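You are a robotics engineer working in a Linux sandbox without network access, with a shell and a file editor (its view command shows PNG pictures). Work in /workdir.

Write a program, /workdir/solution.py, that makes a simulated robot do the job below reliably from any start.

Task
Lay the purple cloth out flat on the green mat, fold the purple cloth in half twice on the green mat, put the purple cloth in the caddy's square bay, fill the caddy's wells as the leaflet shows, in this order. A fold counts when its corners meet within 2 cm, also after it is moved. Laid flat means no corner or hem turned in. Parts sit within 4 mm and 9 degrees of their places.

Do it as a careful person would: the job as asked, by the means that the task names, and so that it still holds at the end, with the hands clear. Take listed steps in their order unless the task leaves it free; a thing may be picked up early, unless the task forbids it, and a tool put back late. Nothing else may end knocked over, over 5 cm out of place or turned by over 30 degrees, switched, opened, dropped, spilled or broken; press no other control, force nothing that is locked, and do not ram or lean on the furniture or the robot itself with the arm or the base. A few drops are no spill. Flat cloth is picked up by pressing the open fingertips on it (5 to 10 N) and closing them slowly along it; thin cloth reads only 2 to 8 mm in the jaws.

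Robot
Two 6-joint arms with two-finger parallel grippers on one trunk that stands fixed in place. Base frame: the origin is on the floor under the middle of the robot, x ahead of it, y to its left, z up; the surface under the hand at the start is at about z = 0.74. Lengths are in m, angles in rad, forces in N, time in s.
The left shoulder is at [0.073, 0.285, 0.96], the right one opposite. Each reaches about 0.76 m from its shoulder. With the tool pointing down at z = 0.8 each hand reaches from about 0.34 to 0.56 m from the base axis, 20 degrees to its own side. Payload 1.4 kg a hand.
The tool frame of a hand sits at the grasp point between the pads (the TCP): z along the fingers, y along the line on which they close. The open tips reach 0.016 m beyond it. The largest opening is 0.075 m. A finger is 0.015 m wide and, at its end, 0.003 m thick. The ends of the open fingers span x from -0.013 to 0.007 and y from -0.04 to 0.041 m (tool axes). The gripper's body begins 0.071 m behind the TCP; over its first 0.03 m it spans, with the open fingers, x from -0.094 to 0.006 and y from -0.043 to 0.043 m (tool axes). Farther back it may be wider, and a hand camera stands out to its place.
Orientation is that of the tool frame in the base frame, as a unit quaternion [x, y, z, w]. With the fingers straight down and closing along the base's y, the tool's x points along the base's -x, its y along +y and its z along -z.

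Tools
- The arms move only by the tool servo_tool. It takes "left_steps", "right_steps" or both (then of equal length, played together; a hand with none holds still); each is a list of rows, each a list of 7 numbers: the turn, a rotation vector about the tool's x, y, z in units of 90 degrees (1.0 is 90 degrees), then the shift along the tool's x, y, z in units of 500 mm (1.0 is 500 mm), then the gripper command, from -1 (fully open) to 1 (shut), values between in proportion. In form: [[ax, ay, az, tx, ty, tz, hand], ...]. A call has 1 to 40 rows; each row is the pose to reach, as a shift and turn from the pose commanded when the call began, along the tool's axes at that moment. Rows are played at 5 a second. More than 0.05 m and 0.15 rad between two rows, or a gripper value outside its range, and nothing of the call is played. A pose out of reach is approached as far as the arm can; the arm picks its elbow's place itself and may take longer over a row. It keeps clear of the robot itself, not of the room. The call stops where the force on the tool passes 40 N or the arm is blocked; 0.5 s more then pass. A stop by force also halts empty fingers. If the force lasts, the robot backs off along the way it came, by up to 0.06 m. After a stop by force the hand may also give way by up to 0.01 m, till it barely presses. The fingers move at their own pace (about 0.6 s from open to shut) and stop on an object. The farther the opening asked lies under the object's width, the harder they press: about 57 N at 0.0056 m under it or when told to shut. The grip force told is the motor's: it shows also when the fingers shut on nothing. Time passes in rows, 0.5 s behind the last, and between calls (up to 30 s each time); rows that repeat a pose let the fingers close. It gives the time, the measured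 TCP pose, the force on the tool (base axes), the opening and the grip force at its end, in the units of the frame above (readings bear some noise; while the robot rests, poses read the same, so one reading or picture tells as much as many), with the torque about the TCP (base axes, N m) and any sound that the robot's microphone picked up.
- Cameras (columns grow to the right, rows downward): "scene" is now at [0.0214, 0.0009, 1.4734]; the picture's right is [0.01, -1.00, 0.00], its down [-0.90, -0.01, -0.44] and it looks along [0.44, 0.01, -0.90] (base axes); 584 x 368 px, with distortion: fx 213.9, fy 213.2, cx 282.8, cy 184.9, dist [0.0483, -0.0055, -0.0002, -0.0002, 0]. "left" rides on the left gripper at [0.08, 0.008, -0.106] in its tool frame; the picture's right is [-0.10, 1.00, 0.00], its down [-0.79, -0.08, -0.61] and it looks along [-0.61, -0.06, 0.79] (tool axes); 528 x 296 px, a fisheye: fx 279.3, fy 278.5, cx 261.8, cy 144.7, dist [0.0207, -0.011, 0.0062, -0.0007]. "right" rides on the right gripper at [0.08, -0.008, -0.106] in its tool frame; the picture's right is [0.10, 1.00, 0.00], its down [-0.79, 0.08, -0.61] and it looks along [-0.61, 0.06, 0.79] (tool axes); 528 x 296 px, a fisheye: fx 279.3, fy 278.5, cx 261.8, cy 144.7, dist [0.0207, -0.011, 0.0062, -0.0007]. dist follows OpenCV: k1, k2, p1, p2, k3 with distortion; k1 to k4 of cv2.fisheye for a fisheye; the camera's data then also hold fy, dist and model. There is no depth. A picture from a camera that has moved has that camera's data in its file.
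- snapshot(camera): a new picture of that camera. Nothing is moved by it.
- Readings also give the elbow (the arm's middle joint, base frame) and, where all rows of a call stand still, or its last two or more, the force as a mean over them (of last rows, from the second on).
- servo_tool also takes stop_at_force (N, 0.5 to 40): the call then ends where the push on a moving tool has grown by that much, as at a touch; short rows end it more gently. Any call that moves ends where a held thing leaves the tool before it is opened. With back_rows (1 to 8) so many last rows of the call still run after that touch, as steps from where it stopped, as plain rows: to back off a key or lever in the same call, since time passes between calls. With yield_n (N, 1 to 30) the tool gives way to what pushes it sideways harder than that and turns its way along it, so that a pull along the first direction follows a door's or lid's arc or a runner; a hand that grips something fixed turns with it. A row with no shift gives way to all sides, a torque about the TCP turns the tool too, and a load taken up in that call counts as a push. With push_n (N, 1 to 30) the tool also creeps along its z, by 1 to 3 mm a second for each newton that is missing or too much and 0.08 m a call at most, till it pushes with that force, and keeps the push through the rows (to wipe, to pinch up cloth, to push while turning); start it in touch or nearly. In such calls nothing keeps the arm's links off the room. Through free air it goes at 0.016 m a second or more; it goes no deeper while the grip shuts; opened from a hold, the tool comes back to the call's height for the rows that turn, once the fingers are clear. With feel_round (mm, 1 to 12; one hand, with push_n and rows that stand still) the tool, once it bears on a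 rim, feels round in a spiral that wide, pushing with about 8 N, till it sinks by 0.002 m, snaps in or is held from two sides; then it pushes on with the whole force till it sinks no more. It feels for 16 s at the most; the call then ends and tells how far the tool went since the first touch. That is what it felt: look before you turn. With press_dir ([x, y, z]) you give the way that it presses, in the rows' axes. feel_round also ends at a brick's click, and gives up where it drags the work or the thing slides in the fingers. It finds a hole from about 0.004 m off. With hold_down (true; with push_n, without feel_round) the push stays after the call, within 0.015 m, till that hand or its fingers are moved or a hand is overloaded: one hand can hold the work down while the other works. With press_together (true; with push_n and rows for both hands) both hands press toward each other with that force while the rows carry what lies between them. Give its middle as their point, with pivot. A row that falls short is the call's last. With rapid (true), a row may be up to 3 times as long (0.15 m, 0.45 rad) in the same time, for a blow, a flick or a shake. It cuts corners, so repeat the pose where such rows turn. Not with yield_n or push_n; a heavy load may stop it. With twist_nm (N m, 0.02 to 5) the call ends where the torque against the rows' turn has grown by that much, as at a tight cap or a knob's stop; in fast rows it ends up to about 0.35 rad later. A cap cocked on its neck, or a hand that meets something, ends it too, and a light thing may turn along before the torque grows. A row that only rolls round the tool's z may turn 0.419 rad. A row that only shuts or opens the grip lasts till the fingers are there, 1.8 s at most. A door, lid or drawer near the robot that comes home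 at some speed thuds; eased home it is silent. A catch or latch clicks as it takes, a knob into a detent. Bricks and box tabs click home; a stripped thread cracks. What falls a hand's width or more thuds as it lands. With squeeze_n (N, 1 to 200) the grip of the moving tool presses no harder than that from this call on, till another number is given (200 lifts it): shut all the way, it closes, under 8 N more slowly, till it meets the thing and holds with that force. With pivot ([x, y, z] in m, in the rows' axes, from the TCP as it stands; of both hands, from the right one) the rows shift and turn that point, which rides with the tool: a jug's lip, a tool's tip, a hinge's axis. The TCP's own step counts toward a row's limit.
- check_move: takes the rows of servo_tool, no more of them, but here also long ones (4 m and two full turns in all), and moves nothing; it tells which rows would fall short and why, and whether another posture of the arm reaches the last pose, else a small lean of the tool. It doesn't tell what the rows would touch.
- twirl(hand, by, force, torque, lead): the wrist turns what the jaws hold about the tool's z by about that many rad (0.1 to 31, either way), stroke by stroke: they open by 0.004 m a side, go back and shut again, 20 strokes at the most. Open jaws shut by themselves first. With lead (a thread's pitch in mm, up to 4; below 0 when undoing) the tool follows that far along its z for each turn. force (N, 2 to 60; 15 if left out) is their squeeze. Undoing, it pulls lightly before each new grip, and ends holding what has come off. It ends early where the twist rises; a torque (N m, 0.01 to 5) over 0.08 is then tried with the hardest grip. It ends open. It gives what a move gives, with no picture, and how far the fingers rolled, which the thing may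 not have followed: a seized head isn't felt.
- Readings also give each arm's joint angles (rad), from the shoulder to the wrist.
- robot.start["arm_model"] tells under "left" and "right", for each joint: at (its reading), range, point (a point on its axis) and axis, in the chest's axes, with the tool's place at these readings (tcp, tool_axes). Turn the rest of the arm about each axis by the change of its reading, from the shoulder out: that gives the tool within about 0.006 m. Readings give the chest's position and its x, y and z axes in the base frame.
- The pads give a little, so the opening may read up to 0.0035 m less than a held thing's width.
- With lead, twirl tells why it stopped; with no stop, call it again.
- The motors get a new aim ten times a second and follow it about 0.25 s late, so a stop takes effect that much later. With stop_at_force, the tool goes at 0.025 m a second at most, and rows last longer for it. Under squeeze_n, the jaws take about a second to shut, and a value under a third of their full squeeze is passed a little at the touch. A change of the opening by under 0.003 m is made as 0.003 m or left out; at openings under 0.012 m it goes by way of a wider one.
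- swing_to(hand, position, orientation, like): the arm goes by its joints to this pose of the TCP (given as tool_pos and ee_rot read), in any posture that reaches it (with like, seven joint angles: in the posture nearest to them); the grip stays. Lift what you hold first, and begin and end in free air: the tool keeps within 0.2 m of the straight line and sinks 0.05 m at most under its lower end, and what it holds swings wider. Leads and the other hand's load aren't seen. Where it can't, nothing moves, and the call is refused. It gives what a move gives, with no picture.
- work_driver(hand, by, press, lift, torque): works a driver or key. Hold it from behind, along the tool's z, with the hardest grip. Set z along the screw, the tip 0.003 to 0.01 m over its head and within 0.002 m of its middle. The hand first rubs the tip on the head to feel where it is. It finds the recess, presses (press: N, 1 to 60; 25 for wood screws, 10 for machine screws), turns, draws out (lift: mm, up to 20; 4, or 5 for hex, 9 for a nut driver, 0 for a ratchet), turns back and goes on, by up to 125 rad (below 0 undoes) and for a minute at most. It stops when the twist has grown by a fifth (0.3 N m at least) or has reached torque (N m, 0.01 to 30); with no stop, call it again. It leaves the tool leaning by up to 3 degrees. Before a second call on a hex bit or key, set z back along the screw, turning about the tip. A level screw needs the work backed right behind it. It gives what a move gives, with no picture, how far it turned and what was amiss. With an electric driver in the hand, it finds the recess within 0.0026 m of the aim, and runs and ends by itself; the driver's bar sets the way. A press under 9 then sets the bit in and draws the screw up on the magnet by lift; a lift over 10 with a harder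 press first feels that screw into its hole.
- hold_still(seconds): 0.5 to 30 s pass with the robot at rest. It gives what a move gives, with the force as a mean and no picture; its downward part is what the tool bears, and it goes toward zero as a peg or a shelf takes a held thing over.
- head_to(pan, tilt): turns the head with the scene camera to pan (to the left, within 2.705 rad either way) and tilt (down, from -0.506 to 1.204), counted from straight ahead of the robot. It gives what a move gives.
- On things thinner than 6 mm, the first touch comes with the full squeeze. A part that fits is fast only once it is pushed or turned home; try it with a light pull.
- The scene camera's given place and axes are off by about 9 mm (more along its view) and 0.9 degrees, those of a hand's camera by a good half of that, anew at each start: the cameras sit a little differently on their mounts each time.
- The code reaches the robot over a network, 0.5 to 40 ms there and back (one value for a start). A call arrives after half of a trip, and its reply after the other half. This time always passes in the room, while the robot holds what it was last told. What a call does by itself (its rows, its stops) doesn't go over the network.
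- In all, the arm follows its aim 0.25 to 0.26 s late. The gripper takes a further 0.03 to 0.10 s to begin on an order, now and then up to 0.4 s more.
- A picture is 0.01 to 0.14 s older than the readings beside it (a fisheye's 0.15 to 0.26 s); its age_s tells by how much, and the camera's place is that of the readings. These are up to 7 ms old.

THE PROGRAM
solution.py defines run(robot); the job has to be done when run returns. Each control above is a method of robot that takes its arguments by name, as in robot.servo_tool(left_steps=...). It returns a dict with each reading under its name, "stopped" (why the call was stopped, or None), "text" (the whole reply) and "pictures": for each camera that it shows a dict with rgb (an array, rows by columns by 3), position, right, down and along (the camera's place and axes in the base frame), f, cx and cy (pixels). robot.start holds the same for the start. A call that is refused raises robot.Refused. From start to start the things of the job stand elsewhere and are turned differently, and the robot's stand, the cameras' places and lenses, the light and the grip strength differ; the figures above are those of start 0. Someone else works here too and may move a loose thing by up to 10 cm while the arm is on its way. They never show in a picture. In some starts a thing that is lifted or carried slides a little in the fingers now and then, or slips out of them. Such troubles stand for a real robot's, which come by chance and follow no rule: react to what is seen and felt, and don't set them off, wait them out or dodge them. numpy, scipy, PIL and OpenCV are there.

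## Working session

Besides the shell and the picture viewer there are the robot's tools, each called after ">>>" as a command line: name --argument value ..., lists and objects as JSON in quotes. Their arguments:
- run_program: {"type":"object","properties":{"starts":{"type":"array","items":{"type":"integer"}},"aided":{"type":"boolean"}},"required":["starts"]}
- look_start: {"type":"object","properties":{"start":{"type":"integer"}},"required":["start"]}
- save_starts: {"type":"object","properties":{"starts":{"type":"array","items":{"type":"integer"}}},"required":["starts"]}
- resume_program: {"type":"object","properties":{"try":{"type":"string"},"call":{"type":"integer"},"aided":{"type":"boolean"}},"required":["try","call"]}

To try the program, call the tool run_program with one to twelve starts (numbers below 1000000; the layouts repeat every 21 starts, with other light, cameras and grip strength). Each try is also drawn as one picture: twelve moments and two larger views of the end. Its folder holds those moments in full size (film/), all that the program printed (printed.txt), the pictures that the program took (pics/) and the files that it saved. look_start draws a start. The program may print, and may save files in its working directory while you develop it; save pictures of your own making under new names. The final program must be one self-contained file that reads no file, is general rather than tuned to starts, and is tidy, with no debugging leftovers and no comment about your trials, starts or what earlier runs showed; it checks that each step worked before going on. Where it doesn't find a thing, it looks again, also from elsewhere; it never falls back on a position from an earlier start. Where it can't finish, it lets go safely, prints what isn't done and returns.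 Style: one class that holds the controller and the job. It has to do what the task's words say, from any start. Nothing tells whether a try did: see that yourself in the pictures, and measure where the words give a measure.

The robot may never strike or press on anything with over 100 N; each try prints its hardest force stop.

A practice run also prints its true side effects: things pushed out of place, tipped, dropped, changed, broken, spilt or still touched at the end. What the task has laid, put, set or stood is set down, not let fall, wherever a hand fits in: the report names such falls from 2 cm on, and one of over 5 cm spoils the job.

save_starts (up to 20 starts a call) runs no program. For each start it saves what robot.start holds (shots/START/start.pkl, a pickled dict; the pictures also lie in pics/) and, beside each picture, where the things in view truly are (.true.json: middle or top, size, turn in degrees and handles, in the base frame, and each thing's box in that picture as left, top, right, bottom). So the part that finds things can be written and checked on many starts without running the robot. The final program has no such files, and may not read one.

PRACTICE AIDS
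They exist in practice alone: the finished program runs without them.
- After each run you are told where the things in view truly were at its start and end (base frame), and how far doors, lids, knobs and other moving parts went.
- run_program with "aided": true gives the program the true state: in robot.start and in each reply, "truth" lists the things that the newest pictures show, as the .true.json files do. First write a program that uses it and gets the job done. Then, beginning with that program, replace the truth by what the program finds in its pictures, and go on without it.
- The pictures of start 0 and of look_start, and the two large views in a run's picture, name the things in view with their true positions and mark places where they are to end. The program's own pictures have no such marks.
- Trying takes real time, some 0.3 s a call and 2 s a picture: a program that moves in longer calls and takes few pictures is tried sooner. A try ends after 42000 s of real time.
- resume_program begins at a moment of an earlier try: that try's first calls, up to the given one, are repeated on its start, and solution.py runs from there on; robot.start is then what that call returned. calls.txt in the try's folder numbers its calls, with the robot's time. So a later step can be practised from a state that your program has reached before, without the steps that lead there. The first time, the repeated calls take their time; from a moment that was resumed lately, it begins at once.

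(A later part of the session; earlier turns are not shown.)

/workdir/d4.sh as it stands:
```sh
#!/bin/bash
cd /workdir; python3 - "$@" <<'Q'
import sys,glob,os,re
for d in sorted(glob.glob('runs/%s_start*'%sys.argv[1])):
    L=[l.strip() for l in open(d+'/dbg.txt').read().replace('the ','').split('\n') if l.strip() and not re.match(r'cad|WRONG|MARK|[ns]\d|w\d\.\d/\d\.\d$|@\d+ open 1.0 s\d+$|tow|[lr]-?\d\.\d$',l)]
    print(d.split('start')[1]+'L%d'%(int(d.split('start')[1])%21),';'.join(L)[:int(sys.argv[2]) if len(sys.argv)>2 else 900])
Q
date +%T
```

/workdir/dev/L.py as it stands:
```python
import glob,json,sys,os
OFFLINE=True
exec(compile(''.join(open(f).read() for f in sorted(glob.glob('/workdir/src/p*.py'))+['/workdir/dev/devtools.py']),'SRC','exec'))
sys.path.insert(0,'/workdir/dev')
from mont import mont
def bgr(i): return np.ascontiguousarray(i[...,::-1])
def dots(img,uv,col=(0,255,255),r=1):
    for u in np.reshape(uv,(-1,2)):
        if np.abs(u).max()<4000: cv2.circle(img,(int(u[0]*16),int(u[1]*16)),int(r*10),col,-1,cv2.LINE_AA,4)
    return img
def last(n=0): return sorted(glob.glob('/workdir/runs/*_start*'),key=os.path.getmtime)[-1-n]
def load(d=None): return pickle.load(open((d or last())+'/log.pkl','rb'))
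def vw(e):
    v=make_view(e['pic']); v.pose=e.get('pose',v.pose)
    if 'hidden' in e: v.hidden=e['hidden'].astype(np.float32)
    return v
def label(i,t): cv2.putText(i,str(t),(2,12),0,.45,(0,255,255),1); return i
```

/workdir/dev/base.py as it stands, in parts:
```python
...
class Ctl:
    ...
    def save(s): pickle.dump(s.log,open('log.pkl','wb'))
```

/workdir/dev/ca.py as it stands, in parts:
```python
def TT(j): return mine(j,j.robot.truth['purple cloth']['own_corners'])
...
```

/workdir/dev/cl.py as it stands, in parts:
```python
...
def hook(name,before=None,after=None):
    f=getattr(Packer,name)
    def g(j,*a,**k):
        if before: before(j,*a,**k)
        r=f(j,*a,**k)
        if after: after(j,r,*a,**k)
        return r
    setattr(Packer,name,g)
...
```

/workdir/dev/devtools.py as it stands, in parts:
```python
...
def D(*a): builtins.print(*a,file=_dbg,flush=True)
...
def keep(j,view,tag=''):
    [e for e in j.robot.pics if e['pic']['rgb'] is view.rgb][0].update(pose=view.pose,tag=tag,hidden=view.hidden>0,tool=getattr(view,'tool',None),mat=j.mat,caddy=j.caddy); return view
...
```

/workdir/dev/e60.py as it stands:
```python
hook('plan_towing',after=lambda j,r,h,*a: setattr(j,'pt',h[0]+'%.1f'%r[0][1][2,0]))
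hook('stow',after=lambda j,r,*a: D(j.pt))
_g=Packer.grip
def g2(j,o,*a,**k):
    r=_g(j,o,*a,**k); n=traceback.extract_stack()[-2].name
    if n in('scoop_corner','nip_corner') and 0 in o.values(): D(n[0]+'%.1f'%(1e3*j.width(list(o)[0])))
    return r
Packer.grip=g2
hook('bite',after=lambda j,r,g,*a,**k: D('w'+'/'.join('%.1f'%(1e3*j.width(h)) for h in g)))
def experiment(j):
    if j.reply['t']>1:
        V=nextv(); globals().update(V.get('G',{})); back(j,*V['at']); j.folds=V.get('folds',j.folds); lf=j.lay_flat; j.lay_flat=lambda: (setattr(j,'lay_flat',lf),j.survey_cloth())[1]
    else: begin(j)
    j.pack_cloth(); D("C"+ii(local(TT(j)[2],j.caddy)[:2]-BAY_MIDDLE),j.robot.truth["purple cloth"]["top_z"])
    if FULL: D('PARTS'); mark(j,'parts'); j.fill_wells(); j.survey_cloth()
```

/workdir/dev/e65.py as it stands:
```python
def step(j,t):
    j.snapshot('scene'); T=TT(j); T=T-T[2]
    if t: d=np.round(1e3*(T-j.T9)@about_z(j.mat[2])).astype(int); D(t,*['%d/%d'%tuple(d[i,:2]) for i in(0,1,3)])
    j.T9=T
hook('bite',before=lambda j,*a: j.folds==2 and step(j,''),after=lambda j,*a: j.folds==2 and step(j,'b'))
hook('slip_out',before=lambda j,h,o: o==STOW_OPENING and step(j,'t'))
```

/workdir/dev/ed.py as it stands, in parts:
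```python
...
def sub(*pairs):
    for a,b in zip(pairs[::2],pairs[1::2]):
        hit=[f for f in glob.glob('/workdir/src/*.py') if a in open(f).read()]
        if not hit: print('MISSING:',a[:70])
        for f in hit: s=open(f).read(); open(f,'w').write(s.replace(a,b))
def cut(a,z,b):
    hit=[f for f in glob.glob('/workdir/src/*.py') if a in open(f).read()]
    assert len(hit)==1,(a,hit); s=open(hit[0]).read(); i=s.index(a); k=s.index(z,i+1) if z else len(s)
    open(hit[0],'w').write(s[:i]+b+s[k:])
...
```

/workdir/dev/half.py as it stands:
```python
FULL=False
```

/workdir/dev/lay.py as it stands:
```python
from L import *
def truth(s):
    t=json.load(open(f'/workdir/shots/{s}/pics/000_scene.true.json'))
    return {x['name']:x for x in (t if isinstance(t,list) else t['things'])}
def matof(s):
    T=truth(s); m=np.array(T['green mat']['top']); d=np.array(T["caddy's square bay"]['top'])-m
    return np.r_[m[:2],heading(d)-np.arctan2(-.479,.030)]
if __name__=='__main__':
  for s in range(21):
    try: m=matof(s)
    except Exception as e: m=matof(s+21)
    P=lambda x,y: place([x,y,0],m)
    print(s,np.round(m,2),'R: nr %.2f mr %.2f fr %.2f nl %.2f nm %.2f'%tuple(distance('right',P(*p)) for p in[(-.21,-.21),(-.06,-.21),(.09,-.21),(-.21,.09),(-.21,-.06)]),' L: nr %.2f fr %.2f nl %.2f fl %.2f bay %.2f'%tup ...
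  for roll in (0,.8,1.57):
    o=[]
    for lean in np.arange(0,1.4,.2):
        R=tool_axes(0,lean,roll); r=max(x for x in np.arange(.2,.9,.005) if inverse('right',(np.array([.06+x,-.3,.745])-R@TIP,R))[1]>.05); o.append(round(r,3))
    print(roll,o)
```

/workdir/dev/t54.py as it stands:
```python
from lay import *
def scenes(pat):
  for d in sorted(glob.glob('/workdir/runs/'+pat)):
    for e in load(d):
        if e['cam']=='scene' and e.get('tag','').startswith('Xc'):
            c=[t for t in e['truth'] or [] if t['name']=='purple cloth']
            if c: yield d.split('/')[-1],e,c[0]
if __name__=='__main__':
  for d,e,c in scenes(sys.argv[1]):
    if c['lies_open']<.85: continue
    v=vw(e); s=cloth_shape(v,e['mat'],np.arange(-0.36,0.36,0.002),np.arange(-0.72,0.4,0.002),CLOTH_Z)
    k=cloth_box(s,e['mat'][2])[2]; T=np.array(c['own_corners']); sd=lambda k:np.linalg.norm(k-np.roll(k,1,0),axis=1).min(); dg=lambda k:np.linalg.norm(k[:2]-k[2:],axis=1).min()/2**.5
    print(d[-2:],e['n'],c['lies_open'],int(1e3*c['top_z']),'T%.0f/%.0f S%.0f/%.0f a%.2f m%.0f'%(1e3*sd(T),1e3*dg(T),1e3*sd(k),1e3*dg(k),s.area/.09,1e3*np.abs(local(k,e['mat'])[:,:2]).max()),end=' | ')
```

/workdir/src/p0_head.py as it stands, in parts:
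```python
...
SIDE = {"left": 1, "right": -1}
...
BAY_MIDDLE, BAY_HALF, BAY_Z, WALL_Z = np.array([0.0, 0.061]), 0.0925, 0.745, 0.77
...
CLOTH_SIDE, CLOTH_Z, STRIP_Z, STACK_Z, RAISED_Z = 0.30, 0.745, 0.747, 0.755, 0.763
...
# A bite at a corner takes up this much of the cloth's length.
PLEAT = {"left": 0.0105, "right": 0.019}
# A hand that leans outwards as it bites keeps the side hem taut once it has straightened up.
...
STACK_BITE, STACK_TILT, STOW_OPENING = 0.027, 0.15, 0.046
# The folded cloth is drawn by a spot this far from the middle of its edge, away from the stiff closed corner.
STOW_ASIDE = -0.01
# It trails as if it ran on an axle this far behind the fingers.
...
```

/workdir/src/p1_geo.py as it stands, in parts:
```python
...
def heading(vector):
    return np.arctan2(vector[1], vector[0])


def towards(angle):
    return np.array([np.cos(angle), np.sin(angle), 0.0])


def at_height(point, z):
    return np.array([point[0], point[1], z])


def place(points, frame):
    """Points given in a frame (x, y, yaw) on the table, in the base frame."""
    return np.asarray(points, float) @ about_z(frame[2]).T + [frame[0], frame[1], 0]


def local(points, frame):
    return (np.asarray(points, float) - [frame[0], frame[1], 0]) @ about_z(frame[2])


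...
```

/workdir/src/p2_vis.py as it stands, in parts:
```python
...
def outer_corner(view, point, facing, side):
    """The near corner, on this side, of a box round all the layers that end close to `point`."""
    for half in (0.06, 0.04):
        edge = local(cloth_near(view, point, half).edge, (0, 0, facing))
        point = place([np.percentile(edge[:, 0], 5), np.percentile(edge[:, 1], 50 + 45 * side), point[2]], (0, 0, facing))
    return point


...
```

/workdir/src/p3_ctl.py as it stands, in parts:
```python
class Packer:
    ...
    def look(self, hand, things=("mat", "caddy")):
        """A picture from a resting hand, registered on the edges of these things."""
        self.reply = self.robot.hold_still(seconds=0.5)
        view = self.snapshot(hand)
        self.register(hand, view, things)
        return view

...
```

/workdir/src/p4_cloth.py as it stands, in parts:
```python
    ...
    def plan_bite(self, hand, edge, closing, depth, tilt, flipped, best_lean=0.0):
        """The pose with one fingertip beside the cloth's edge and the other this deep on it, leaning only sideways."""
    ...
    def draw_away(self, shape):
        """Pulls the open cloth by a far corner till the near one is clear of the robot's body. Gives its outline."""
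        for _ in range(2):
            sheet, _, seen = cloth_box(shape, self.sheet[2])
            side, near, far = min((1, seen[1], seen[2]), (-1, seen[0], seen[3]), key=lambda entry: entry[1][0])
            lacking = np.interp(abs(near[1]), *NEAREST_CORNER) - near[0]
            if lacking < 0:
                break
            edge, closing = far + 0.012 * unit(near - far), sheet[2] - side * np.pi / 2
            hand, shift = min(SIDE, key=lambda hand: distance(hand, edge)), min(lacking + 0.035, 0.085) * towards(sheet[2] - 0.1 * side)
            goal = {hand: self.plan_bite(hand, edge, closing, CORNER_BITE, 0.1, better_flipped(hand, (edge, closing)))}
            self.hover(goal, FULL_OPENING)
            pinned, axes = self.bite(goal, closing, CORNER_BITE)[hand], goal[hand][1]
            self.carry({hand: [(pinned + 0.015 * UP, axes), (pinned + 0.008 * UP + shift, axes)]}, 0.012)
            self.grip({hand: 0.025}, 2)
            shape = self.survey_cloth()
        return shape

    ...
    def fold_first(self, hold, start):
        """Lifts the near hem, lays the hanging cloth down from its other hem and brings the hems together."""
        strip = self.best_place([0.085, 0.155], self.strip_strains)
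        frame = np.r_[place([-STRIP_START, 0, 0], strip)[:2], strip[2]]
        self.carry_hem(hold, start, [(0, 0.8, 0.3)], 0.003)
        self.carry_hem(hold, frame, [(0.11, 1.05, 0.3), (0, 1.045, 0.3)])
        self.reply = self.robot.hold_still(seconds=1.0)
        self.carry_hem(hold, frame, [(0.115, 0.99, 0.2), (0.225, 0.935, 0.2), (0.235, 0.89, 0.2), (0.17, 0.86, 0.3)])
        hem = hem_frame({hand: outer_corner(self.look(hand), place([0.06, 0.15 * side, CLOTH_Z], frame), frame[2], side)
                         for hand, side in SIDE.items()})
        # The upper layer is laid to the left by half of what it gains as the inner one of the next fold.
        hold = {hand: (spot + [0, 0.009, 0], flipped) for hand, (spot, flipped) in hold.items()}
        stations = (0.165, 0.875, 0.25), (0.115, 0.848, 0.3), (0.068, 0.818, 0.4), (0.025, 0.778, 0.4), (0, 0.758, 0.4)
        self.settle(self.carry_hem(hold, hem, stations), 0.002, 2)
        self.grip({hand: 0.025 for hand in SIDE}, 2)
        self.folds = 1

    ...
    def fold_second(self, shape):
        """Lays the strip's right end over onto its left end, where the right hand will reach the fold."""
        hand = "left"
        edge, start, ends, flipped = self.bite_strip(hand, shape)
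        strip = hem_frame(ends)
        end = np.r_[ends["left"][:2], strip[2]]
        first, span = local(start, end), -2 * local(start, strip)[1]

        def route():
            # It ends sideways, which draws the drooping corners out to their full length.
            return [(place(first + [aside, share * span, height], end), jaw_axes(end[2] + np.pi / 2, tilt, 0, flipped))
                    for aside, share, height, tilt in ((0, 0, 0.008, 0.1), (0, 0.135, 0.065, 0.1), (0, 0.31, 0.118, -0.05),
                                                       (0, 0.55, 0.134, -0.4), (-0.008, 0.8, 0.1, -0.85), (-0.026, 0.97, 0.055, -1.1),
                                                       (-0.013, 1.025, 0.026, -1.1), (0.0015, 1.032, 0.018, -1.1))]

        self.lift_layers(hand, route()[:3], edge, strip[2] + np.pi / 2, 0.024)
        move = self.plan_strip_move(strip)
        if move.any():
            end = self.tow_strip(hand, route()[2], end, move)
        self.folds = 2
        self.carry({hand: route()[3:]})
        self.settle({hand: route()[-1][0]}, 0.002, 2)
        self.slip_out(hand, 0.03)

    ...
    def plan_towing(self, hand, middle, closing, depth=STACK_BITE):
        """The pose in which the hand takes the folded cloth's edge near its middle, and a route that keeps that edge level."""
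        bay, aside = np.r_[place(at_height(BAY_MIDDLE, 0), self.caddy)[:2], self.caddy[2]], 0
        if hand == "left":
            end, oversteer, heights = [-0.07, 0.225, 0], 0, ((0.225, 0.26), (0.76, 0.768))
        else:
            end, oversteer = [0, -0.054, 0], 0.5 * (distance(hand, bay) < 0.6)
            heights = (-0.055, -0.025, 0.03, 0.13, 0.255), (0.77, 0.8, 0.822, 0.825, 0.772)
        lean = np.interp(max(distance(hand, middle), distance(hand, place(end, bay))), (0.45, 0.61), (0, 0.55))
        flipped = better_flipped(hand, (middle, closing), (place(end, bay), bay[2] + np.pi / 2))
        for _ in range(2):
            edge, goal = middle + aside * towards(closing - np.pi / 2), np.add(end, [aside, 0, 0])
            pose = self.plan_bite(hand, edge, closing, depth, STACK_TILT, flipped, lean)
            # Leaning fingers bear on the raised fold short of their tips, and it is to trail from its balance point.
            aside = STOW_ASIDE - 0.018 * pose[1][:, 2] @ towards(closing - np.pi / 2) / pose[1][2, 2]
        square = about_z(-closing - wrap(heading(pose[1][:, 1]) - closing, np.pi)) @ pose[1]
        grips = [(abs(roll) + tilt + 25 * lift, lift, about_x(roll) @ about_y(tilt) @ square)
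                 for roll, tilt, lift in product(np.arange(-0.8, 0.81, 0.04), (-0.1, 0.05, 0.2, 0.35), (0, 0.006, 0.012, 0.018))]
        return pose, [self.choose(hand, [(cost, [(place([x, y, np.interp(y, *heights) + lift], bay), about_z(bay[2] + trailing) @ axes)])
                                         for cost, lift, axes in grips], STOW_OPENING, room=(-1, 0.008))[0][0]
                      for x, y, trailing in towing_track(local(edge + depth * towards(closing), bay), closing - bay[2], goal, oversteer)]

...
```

>>> run_program --starts '[338,339,341,343,344,345,350,351,352,353,355,356]' --aided true

```text
start 338: the program ran to its end; ended at 318 s after 204 calls; force stops 1, the hardest at 50 N; side effects: none; picture: runs/210_start338/film.png
truly, at the start (base frame, m): purple cloth middle [0.501, 0.01, 0.749], its own corners [[0.594, -0.045, 0.762], [0.322, 0.05, 0.766], [0.378, 0.042, 0.748], [0.668, 0.048, 0.743]], 43% lying open; green mat top [0.548, 0.301, 0.741], turned -89.0 degrees; caddy's square bay top [0.585, -0.177, 0.745], turned -89.0 degrees; wax tin middle [0.412, -0.128, 0.76], turned -57.0 degrees; chrome paste tin middle [0.372, -0.392, 0.76], turned -126.0 degrees; alloy polish bottle middle [0.427, -0.319, 0.782], turned -61.0 degrees; touch-up paint bottle middle [0.361, -0.295, 0.77], turned 110.0 degrees; visor spray bottle middle [0.364, -0.221, 0.785], turned -42.0 degrees; saddle soap bottle middle [0.31, -0.083, 0.78], turned 64.0 degrees; spoke brush middle [0.422, -0.212, 0.777], turned 42.0 degrees
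truly, at the end (base frame, m):

start 339: the program ran to its end; ended at 325 s after 213 calls; force stops 0; side effects: none; picture: runs/210_start339/film.png
truly, at the start (base frame, m): purple cloth middle [0.547, 0.027, 0.749], its own corners [[0.631, -0.041, 0.762], [0.375, 0.091, 0.766], [0.43, 0.075, 0.748], [0.718, 0.041, 0.743]], 43% lying open; green mat top [0.633, 0.309, 0.741], turned -97.0 degrees; caddy's square bay top [0.605, -0.17, 0.745], turned -97.0 degrees; wax tin middle [0.457, -0.186, 0.76], turned -97.0 degrees; chrome paste tin middle [0.376, -0.358, 0.76], turned -109.0 degrees; alloy polish bottle middle [0.419, -0.284, 0.782], turned -168.0 degrees; touch-up paint bottle middle [0.451, -0.083, 0.77], turned -45.0 degrees; visor spray bottle middle [0.367, -0.117, 0.785], turned 2.0 degrees; saddle soap bottle middle [0.354, -0.186, 0.78], turned 33.0 degrees; spoke brush middle [0.329, -0.271, 0.777], turned 82.0 degrees; caddy middle [0.598, -0.231, 0.755], turned -97.0 degrees
truly, at the end (base frame, m):

start 341: the program ran to its end; ended at 320 s after 200 calls; force stops 0; side effects: none; picture: runs/210_start341/film.png
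truly, at the start (base frame, m): purple cloth middle [0.496, 0.03, 0.749], its own corners [[0.598, -0.005, 0.762], [0.313, 0.033, 0.766], [0.369, 0.037, 0.748], [0.652, 0.101, 0.743]], 43% lying open; green mat top [0.483, 0.324, 0.741], turned -77.0 degrees; caddy's square bay top [0.617, -0.136, 0.745], turned -77.0 degrees; wax tin middle [0.435, -0.325, 0.76], turned 78.0 degrees; chrome paste tin middle [0.519, -0.397, 0.76], turned 119.0 degrees; alloy polish bottle middle [0.332, -0.085, 0.782], turned -128.0 degrees; touch-up paint bottle middle [0.457, -0.171, 0.77], turned 120.0 degrees; visor spray bottle middle [0.402, -0.161, 0.785], turned -155.0 degrees; saddle soap bottle middle [0.453, -0.089, 0.78], turned -150.0 degrees; spoke brush middle [0.43, -0.229, 0.777], turned -91.0 degrees
truly, at the end (base frame, m):

start 343: the program ran to its end; ended at 351 s after 225 calls; force stops 0; side effects: none; picture: runs/210_start343/film.png
truly, at the start (base frame, m): purple cloth middle [0.459, 0.081, 0.749], its own corners [[0.562, 0.047, 0.762], [0.276, 0.081, 0.766], [0.332, 0.086, 0.748], [0.614, 0.154, 0.743]], 43% lying open; green mat top [0.442, 0.375, 0.741], turned -77.0 degrees; caddy's square bay top [0.582, -0.084, 0.745], turned -77.0 degrees; wax tin middle [0.43, -0.119, 0.76], turned -78.0 degrees; chrome paste tin middle [0.496, -0.331, 0.76], turned -81.0 degrees; alloy polish bottle middle [0.392, -0.057, 0.782], turned 8.0 degrees; touch-up paint bottle middle [0.318, -0.111, 0.77], turned 51.0 degrees; visor spray bottle middle [0.422, -0.281, 0.785], turned -30.0 degrees; saddle soap bottle middle [0.37, -0.153, 0.78], turned 107.0 degrees; spoke brush middle [0.39, -0.361, 0.777], turned -106.0 degrees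; caddy middle [0.596, -0.143, 0.755], turned -77.0 degrees
truly, at the end (base frame, m):

start 344: the program ran to its end; ended at 332 s after 208 calls; force stops 0; side effects: none; picture: runs/210_start344/film.png
truly, at the start (base frame, m): purple cloth middle [0.429, 0.107, 0.749], its own corners [[0.517, 0.046, 0.762], [0.253, 0.159, 0.766], [0.308, 0.148, 0.748], [0.598, 0.133, 0.743]], 43% lying open; green mat top [0.495, 0.394, 0.741], turned -93.0 degrees; caddy's square bay top [0.5, -0.085, 0.745], turned -93.0 degrees; wax tin middle [0.306, -0.125, 0.76], turned 164.0 degrees; chrome paste tin middle [0.352, -0.001, 0.76], turned 111.0 degrees; alloy polish bottle middle [0.244, -0.031, 0.782], turned 36.0 degrees; touch-up paint bottle middle [0.243, -0.194, 0.77], turned -21.0 degrees; visor spray bottle middle [0.348, -0.193, 0.785], turned 21.0 degrees; saddle soap bottle middle [0.261, -0.256, 0.78], turned -136.0 degrees; spoke brush middle [0.338, -0.313, 0.777], turned -81.0 degrees; caddy middle [0.496, -0.146, 0.755], turned -93.0 degrees
truly, at the end (base frame, m):

start 345: the program ran to its end; ended at 468 s after 290 calls; force stops 0; side effects: none; picture: runs/210_start345/film.png
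truly, at the start (base frame, m): purple cloth middle [0.444, 0.077, 0.749], its own corners [[0.552, 0.077, 0.762], [0.27, 0.02, 0.766], [0.322, 0.042, 0.748], [0.568, 0.195, 0.743]], 43% lying open; green mat top [0.335, 0.351, 0.741], turned -58.0 degrees; caddy's square bay top [0.612, -0.041, 0.745], turned -58.0 degrees; wax tin middle [0.456, -0.142, 0.76], turned 160.0 degrees; chrome paste tin middle [0.543, -0.28, 0.76], turned -63.0 degrees; alloy polish bottle middle [0.486, -0.214, 0.782], turned 154.0 degrees; touch-up paint bottle middle [0.546, -0.206, 0.77], turned -146.0 degrees; visor spray bottle middle [0.487, -0.337, 0.785], turned -43.0 degrees; saddle soap bottle middle [0.374, -0.101, 0.78], turned -163.0 degrees; spoke brush middle [0.415, -0.217, 0.777], turned 168.0 degrees
truly, at the end (base frame, m):

start 350: the program ran to its end; ended at 321 s after 208 calls; force stops 0; side effects: none; picture: runs/210_start350/film.png
truly, at the start (base frame, m): purple cloth middle [0.511, 0.047, 0.749], its own corners [[0.604, -0.008, 0.762], [0.332, 0.086, 0.766], [0.388, 0.079, 0.748], [0.678, 0.085, 0.743]], 43% lying open; green mat top [0.557, 0.338, 0.741], turned -89.0 degrees; caddy's square bay top [0.596, -0.14, 0.745], turned -89.0 degrees; wax tin middle [0.418, -0.08, 0.76], turned -17.0 degrees; chrome paste tin middle [0.442, -0.241, 0.76], turned 85.0 degrees; alloy polish bottle middle [0.447, -0.323, 0.782], turned -72.0 degrees; touch-up paint bottle middle [0.341, -0.212, 0.77], turned 87.0 degrees; visor spray bottle middle [0.353, -0.359, 0.785], turned 80.0 degrees; saddle soap bottle middle [0.401, -0.165, 0.78], turned -20.0 degrees; spoke brush middle [0.331, -0.023, 0.777], turned 53.0 degrees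; caddy middle [0.597, -0.201, 0.755], turned -89.0 degrees
truly, at the end (base frame, m):

start 351: the program ran to its end; ended at 334 s after 215 calls; force stops 0; side effects: none; picture: runs/210_start351/film.png
truly, at the start (base frame, m): purple cloth middle [0.52, 0.054, 0.749], its own corners [[0.604, -0.013, 0.762], [0.348, 0.118, 0.766], [0.402, 0.103, 0.748], [0.69, 0.069, 0.743]], 43% lying open; green mat top [0.606, 0.336, 0.741], turned -97.0 degrees; caddy's square bay top [0.577, -0.143, 0.745], turned -97.0 degrees; wax tin middle [0.334, -0.17, 0.76], turned -175.0 degrees; chrome paste tin middle [0.393, -0.343, 0.76], turned -31.0 degrees; alloy polish bottle middle [0.401, -0.262, 0.782], turned 119.0 degrees; touch-up paint bottle middle [0.326, -0.303, 0.77], turned -99.0 degrees; visor spray bottle middle [0.313, -0.243, 0.785], turned 140.0 degrees; saddle soap bottle middle [0.358, -0.074, 0.78], turned 42.0 degrees; spoke brush middle [0.417, -0.145, 0.777], turned -44.0 degrees; caddy middle [0.57, -0.203, 0.755], turned -97.0 degrees
truly, at the end (base frame, m):

start 352: the program ran to its end; ended at 306 s after 200 calls; force stops 0; side effects: none; picture: runs/210_start352/film.png
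truly, at the start (base frame, m): purple cloth middle [0.491, -0.181, 0.749], its own corners [[0.589, -0.226, 0.762], [0.309, -0.16, 0.766], [0.366, -0.162, 0.748], [0.654, -0.126, 0.743]], 43% lying open; green mat top [0.507, 0.113, 0.741], turned -83.0 degrees; caddy's square bay top [0.595, -0.359, 0.745], turned -83.0 degrees; wax tin middle [0.443, -0.525, 0.76], turned 32.0 degrees; chrome paste tin middle [0.366, -0.461, 0.76], turned -83.0 degrees; alloy polish bottle middle [0.317, -0.226, 0.782], turned -176.0 degrees; touch-up paint bottle middle [0.447, -0.423, 0.77], turned -144.0 degrees; visor spray bottle middle [0.449, -0.604, 0.785], turned -143.0 degrees; saddle soap bottle middle [0.365, -0.397, 0.78], turned 143.0 degrees; spoke brush middle [0.441, -0.335, 0.777], turned 30.0 degrees; caddy middle [0.602, -0.419, 0.755], turned -83.0 degrees
truly, at the end (base frame, m):

start 353: the program ran to its end; ended at 339 s after 217 calls; force stops 0; side effects: none; picture: runs/210_start353/film.png
truly, at the start (base frame, m): purple cloth middle [0.489, 0.094, 0.749], its own corners [[0.573, 0.027, 0.762], [0.317, 0.157, 0.766], [0.371, 0.142, 0.748], [0.659, 0.109, 0.743]], 43% lying open; green mat top [0.574, 0.376, 0.741], turned -97.0 degrees; caddy's square bay top [0.547, -0.103, 0.745], turned -97.0 degrees; wax tin middle [0.394, -0.046, 0.76], turned 115.0 degrees; chrome paste tin middle [0.305, -0.214, 0.76], turned 105.0 degrees; alloy polish bottle middle [0.362, -0.145, 0.782], turned 16.0 degrees; touch-up paint bottle middle [0.297, -0.124, 0.77], turned 53.0 degrees; visor spray bottle middle [0.376, -0.301, 0.785], turned -156.0 degrees; saddle soap bottle middle [0.306, -0.041, 0.78], turned -69.0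 degrees; spoke brush middle [0.387, -0.239, 0.777], turned -69.0 degrees; caddy middle [0.54, -0.163, 0.755], turned -97.0 degrees
truly, at the end (base frame, m):

start 355: the program ran to its end; ended at 343 s after 214 calls; force stops 0; side effects: none; picture: runs/210_start355/film.png
truly, at the start (base frame, m): purple cloth middle [0.477, 0.059, 0.749], its own corners [[0.584, 0.065, 0.762], [0.306, -0.009, 0.766], [0.357, 0.016, 0.748], [0.594, 0.184, 0.743]], 43% lying open; green mat top [0.352, 0.326, 0.741], turned -55.0 degrees; caddy's square bay top [0.651, -0.049, 0.745], turned -55.0 degrees; wax tin middle [0.549, -0.165, 0.76], turned -64.0 degrees; chrome paste tin middle [0.569, -0.356, 0.76], turned 127.0 degrees; alloy polish bottle middle [0.506, -0.255, 0.782], turned -2.0 degrees; touch-up paint bottle middle [0.423, -0.13, 0.77], turned 67.0 degrees; visor spray bottle middle [0.578, -0.227, 0.785], turned 84.0 degrees; saddle soap bottle middle [0.474, -0.201, 0.78], turned 53.0 degrees; spoke brush middle [0.474, -0.079, 0.777], turned 132.0 degrees
truly, at the end (base frame, m):

start 356: the program ran to its end; ended at 300 s after 190 calls; force stops 0; side effects: none; picture: runs/210_start356/film.png
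truly, at the start (base frame, m): purple cloth middle [0.516, -0.191, 0.749], its own corners [[0.617, -0.229, 0.762], [0.333, -0.183, 0.766], [0.389, -0.181, 0.748], [0.674, -0.124, 0.743]], 43% lying open; green mat top [0.511, 0.104, 0.741], turned -79.0 degrees; caddy's square bay top [0.631, -0.36, 0.745], turned -79.0 degrees; wax tin middle [0.493, -0.434, 0.76], turned -71.0 degrees; chrome paste tin middle [0.487, -0.528, 0.76], turned -114.0 degrees; alloy polish bottle middle [0.471, -0.35, 0.782], turned 72.0 degrees; touch-up paint bottle middle [0.429, -0.458, 0.77], turned 133.0 degrees; visor spray bottle middle [0.402, -0.535, 0.785], turned 51.0 degrees; saddle soap bottle middle [0.359, -0.311, 0.78], turned 93.0 degrees; spoke brush middle [0.479, -0.604, 0.777], turned 114.0 degrees
truly, at the end (base frame, m):
```

```bash
cd /workdir; ./d4.sh 210 | sed 's/nov.;//g'
```

```text
338L2 !90 1r force on tool passe;@108 A7/12 B-1/2;w4.4;@147 A8/12 B1/2 D7/-4 M16;w6.6;b -2/-1 0/0 -2/-3;t -6/2 -2/-1 4/-3;@199 A0/14 B-1/2 D9/-10 M26;C(-83 64) 0.782
339L3 @110 A2/10 B3/6;w8.4;@150 A2/8 B7/7 D1/2 M10;w8.6;b -1/-1 0/1 -3/-4;t -7/0 -3/-4 -6/-4;@208 A-6/7 B3/3 D-9/-6 M15;C(-81 71) 0.784
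341L5 @105 A7/16 B2/8;w6.4;@145 A6/15 B8/12 D3/14 M16;w8.4;b 0/0 1/0 0/-2;t -8/3 -4/3 -2/1;@195 A-2/17 B5/14 D1/12 M17;C(-78 68) 0.78
343L7 @79 open 0.99 s293;w2.7;@99 open 0.93 s269 NOTFLAT;@129 A6/10 B-3/6;w5.9;@168 A5/7 B-3/4 D3/-5 M12;w8.2;b 0/0 1/0 -1/-2;t -5/0 -2/-3 1/-3;@220 A0/7 B-4/1 D3/-10 M17;C(-70 77) 0.785
344L8 @78 open 0.99 s286;@109 A6/18 B2/12;w6.2;@148 A4/18 B0/13 D-2/21 M21;w7.6;b -3/1 0/2 -4/1;t -6/0 1/-1 1/-1;@203 A-5/18 B2/13 D-5/21 M22;C(-59 67) 0.778
345L9 @78 open 0.97 s276 NOTFLAT;w3.6;@97 open 0.96 s277 NOTFLAT;w2.7;@115 open 0.92 s260 NOTFLAT;w5.1;@159 open 0.93 s258 NOTFLAT;@191 A4/9 B-4/5;w7.8;@230 A13/15 B0/7 D0/5 M20;!233  l:meet robot's;w8.7;b -1/0 1/-1 -2/-1;t -13/2 -2/-1 -2/-3;@285 A-3/17 B-2/5 D-5/1 M17;C(-85 65) 0.779
350L14 @109 A2/14 B4/12;w7.0;@146 A10/18 B4/13 D6/18 M21;w8.6;b -1/0 0/0 -1/-1;t -11/-5 -1/-3 -12/-10;@203 A-2/14 B3/10 D-7/8 M14;C(-73 61) 0.783
351L15 @109 A0/7 B-1/3;w6.2;@147 A5/9 B2/3 D5/0 M10;w7.5;b 0/1 0/2 -5/-3;t -7/2 -1/2 1/-3;@210 A-2/12 B0/7 D2/-5 M17;C(-67 76) 0.782
352L16 @111 A-1/12 B1/7;w6.3;@139 A3/10 B2/8 D5/7 M10;!142  l:meet robot's;w8.4;b -1/-1 0/0 -2/-2;t -7/-7 -1/-5 -1/-8;@195 A-5/4 B1/5 D2/-2 M9;C(-71 77) 0.779
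353L17 @79 open 0.99 s291;@112 A0/10 B1/2;w4.7;@153 A4/8 B2/1 D4/-7 M15;w7.7;b -3/0 0/0 -3/-2;t -6/-3 -2/-2 -3/-1;@212 A-4/5 B1/-1 D-1/-10 M15;C(-80 66) 0.785
355L19 @76 open 0.96 s285;w2.4;@91 open 0.96 s278 NOTFLAT;@122 A7/11 B3/7;w8.1;@162 A10/8 B3/9 D10/11 M15;w8.1;b -5/-2 0/0 -3/-6;t -10/-3 -3/-4 -5/1;@209 A-4/3 B1/4 D1/3 M5;C(-69 68) 0.78
356L20 @105 A2/11 B0/5;w9.0;@135 A7/6 B3/6 D6/-3 M9;w8.3;b 0/0 0/0 -3/-4;t 7/-3 5/-7 10/-2;@185 ODD(205 169)0.81 A15/3 B8/0 D14/-8 M16;C(-56 89) 0.781
09:06:37
```

```bash
cd /workdir/dev; cat > t106.py <<'P'
from lay import *
import re
R=[]
for d in sorted(sum([glob.glob('/workdir/runs/'+p) for p in sys.argv[1].split(',')],[])):
    t=open(d+'/dbg.txt').read(); m=re.findall(r'^@(\d+) A(\S+)/(\S+) B(\S+)/(\S+)\nw([\d.]+)\n(tow)?(?:.*\n)??@(\d+) A(\S+)/(\S+) B(\S+)/(\S+) D(\S+)/(\S+)',t,re.M)
    if not m: continue
    m=m[0]; s=int(d.split('start')[1])%21
    try: tm=matof(s)
    except Exception: tm=matof(s+21)
    E=[e for e in load(d) if e.get('tag','').startswith('bite_strip')]; c=[x for x in E[0]['truth'] if x['name']=='purple cloth'][0]; T=place(local(c['own_corners'],tm),E[0]['mat']); f=heading(T[2]-T[3])-np.pi/2
    l=outer_corner(vw(E[0]),at_height(T[1],STRIP_Z),f,1); r=outer_corner(vw(E[1]),at_height(T[3],STRIP_Z),f,-1)
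    R.append([int(d[14:17]),s,bool(m[6]),1e3*np.linalg.norm(l-r),1e3*np.linalg.norm(T[2]-T[3]),1e3*np.linalg.norm(T[1]-T[0]),*map(float,m[1:6]),*map(float,m[8:])])
R=np.array(R); np.save('f2.npy',R); np.set_printoptions(precision=1); builtins.print('run L tow len CD AB | A1 B1 w | A B D'); builtins.print(np.round(R[np.argsort(R[:,3])]).astype(int))
P
python3 t106.py '208_*,210_*'
```

```text
run L tow len CD AB | A1 B1 w | A B D
[[210   2   1 300 300 291   7  12  -1   2   4   8  12   1   2   7  -4]
 [208   6   0 300 299 296  -2   7  -3   4   6   4  18  -2   4   2  10]
 [210   9   1 300 299 293   4   9  -4   5   8  13  15   0   7   0   5]
 [210   7   1 300 299 295   6  10  -3   6   6   5   7  -3   4   3  -5]
 [210  15   1 301 300 296   0   7  -1   3   6   5   9   2   3   5   0]
 [210  17   1 301 302 294   0  10   1   2   5   4   8   2   1   4  -7]
 [208   1   0 302 301 293   0  11  -1   3   6   6  12   0   4   3   1]
 [210  20   0 303 300 294   2  11   0   5   9   7   6   3   6   6  -3]
 [210  19   1 303 300 295   7  11   3   7   8  10   8   3   9  10  11]
 [210   3   1 304 300 296   2  10   3   6   8   2   8   7   7   1   2]
 [208  18   0 305 300 296  -4  13  -2   9   6   2  12  -2   8  -4   1]
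 [210   5   1 306 299 293   7  16   2   8   6   6  15   8  12   3  14]
 [210  16   0 306 300 295  -1  12   1   7   6   3  10   2   8   5   7]
 [208   4   1 307 299 297  -1  12   2  11   5   0  13   3  10   7   8]
 [208  13   0 307 300 295  -2  14   4   9   6   0  13   7   9   5  13]
 [208   0   1 308 301 296  -4  13   4  10   8  -3  15   5  10   2  14]
 [210  14   1 308 299 297   2  14   4  12   7  10  18   4  13   6  18]
 [208  10   1 308 301 293   4  18  -1   9   5   3  16  -3  10   8  19]
 [208  20   0 308 300 294  -7  16   2  11   6   0  11   3  15   8  18]
 [208  11   0 308 300 297  -3  13  -1  11   9  -1  17   1  13   4  17]
 [208  12   0 309 299 294  -2  18  -2  13   6  11  15   3  14   9  16]
 [210   8   1 310 299 293   6  18   2  12   6   4  18   0  13  -2  21]
 [208   8   1 310 300 289   3  21   2  10   9  -2  16   3  13  -4  23]
 [208  14   1 312 300 292   3  21   1  13   6   4  19   2  16   1  26]]
```

```bash
cd /workdir/dev; cat t78.py | head -20; python3 t78.py '208_*,210_*' 8 1
```

```text
from t54 import *
ims=[]
for pat in sys.argv[1].split(','):
  last={}
  for d,e,c in scenes(pat):
    if local(np.array(c['own_corners']),e['caddy'])[:,1].mean()<.22: last.setdefault(d,(e,c))
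  for d,(e,c) in last.items():
    v=vw(e); P=project(v,grid(e['caddy'],np.arange(.13,-.13,-.0013),np.arange(.19,-.07,-.0013),.765)).astype(np.float32)
    i=cv2.remap(np.clip(bgr(e['pic']['rgb'])*1.4,0,255).astype(np.uint8),P[...,0],P[...,1],cv2.INTER_CUBIC)
    ims.append(label(i,d[:3]+' '+d[-3:]+' %.3f'%c['top_z']))
mont(ims,int(sys.argv[2]),'/workdir/view/a.png',float(sys.argv[3]))
```

View /workdir/view/a.png

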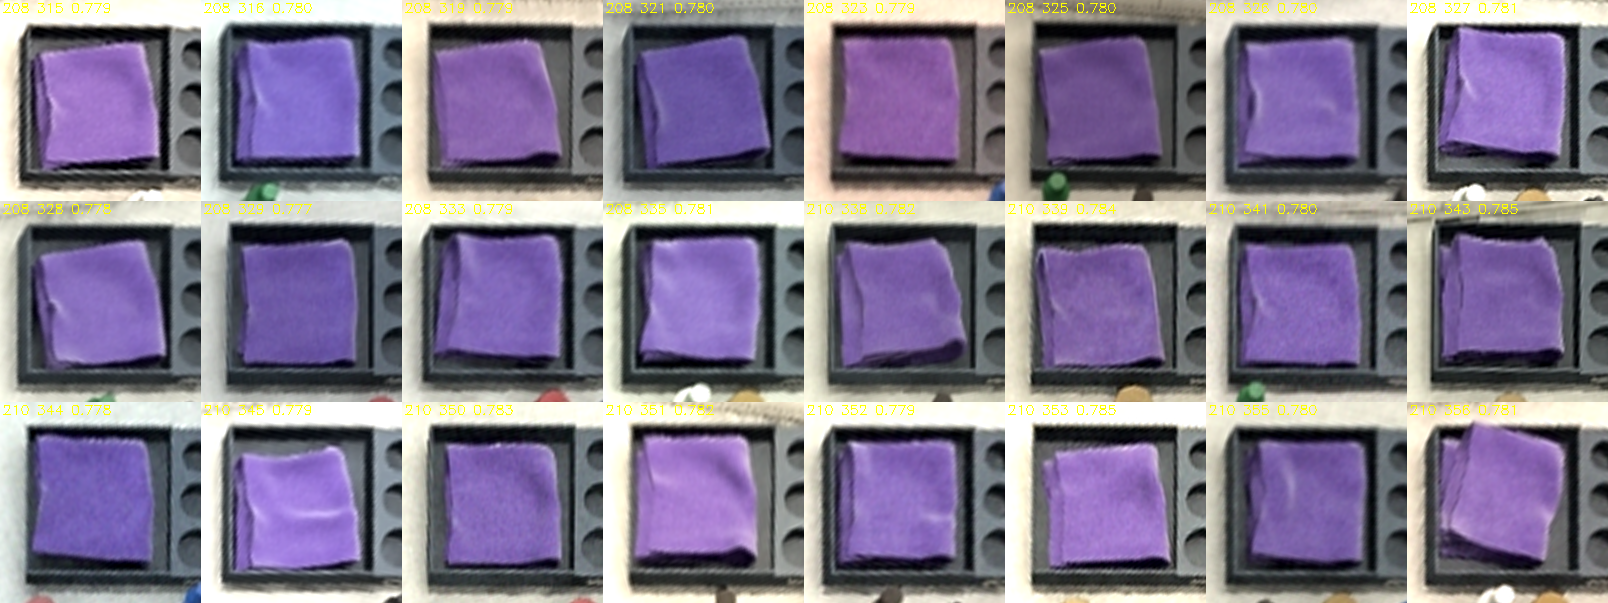

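```bash
cd /workdir; python3 - <<'P'
import sys; sys.path.insert(0,'dev')
from ed import *
sub("(spot + [0, 0.009, 0], flipped)","(spot + [0, 0.0105, 0], flipped)",
"        first, span = local(start, end), -2 * local(start, strip)[1]\n","""        # The strip is as much longer than the cloth as its layers are out of step.
        surplus = np.clip(np.linalg.norm(ends["left"] - ends["right"]) - CLOTH_SIDE, 0, 0.014)
        first, span = local(start, end), 0.003 - 1.3 * surplus - 2 * local(start, strip)[1]
""",
"(-0.013, 1.025, 0.026, -1.1), (0.0015, 1.032, 0.018, -1.1)","(-0.013, 1.025, 0.026, -1.1), (0.001, 1.032, 0.018, -1.1)",
'"right": 0.019}','"right": 0.018}')
cut("        for _ in range(2):\n            edge, goal = middle","        square = about_z","""        edge, goal = middle + aside * towards(closing - np.pi / 2), np.add(end, [aside, 0, 0])
        pose = self.plan_bite(hand, edge, closing, depth, STACK_TILT, flipped, lean)
""")
sub("""        bay, aside = np.r_[place(at_height(BAY_MIDDLE, 0), self.caddy)[:2], self.caddy[2]], 0
""","""        bay = np.r_[place(at_height(BAY_MIDDLE, 0), self.caddy)[:2], self.caddy[2]]
        aside = np.interp(local(middle, bay)[1], *STOW_ASIDE)
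""","""# The folded cloth is drawn by a spot this far from the middle of its edge, away from the stiff closed corner.
STOW_ASIDE = -0.01""","""# For a short and a long way to the bay, the folded cloth arrives straight if drawn this far from its edge's middle.
STOW_ASIDE = (0.3, 0.45), (0.001, -0.006)""")
P
cat > dev/e84.py <<'P'
def _ch(j,tips,hold,frame,st,*a):
    if st[-1][1]==.758: j.f1=hold,frame,tips
hook('carry_hem',after=_ch)
def _gr(j,o,*a,**k):
    if o.get('left')==.025==o.get('right'):
        hold,frame,tips=j.f1
        for h in SIDE: keep(j,j.look(h),'XF'+h)
        T=local(TT(j),frame)*1e3; q={h:local(j.pose(h)[0],frame)*1e3 for h in SIDE}
        D('hem%.0f/%.0f'%(T[2,1]-150,T[3,1]+150),*['%s in%.0f true%.0f e%.0f'%(h[0],150-s*(1e3*hold[h][0][1]-10.5),s*(T[k,1]-q[h][1]),q[h][1]-1e3*local(tips[h],frame)[1]) for h,s,k in(('left',1,1),('right',-1,0))])
hook('grip',before=_gr)
P
./mk.sh dev/cl.py dev/pa.py dev/ca.py dev/half.py dev/e60.py dev/e65.py dev/e82.py dev/e84.py
```

```text
NO ATTR pt 2191
NO ATTR pt 2227
```

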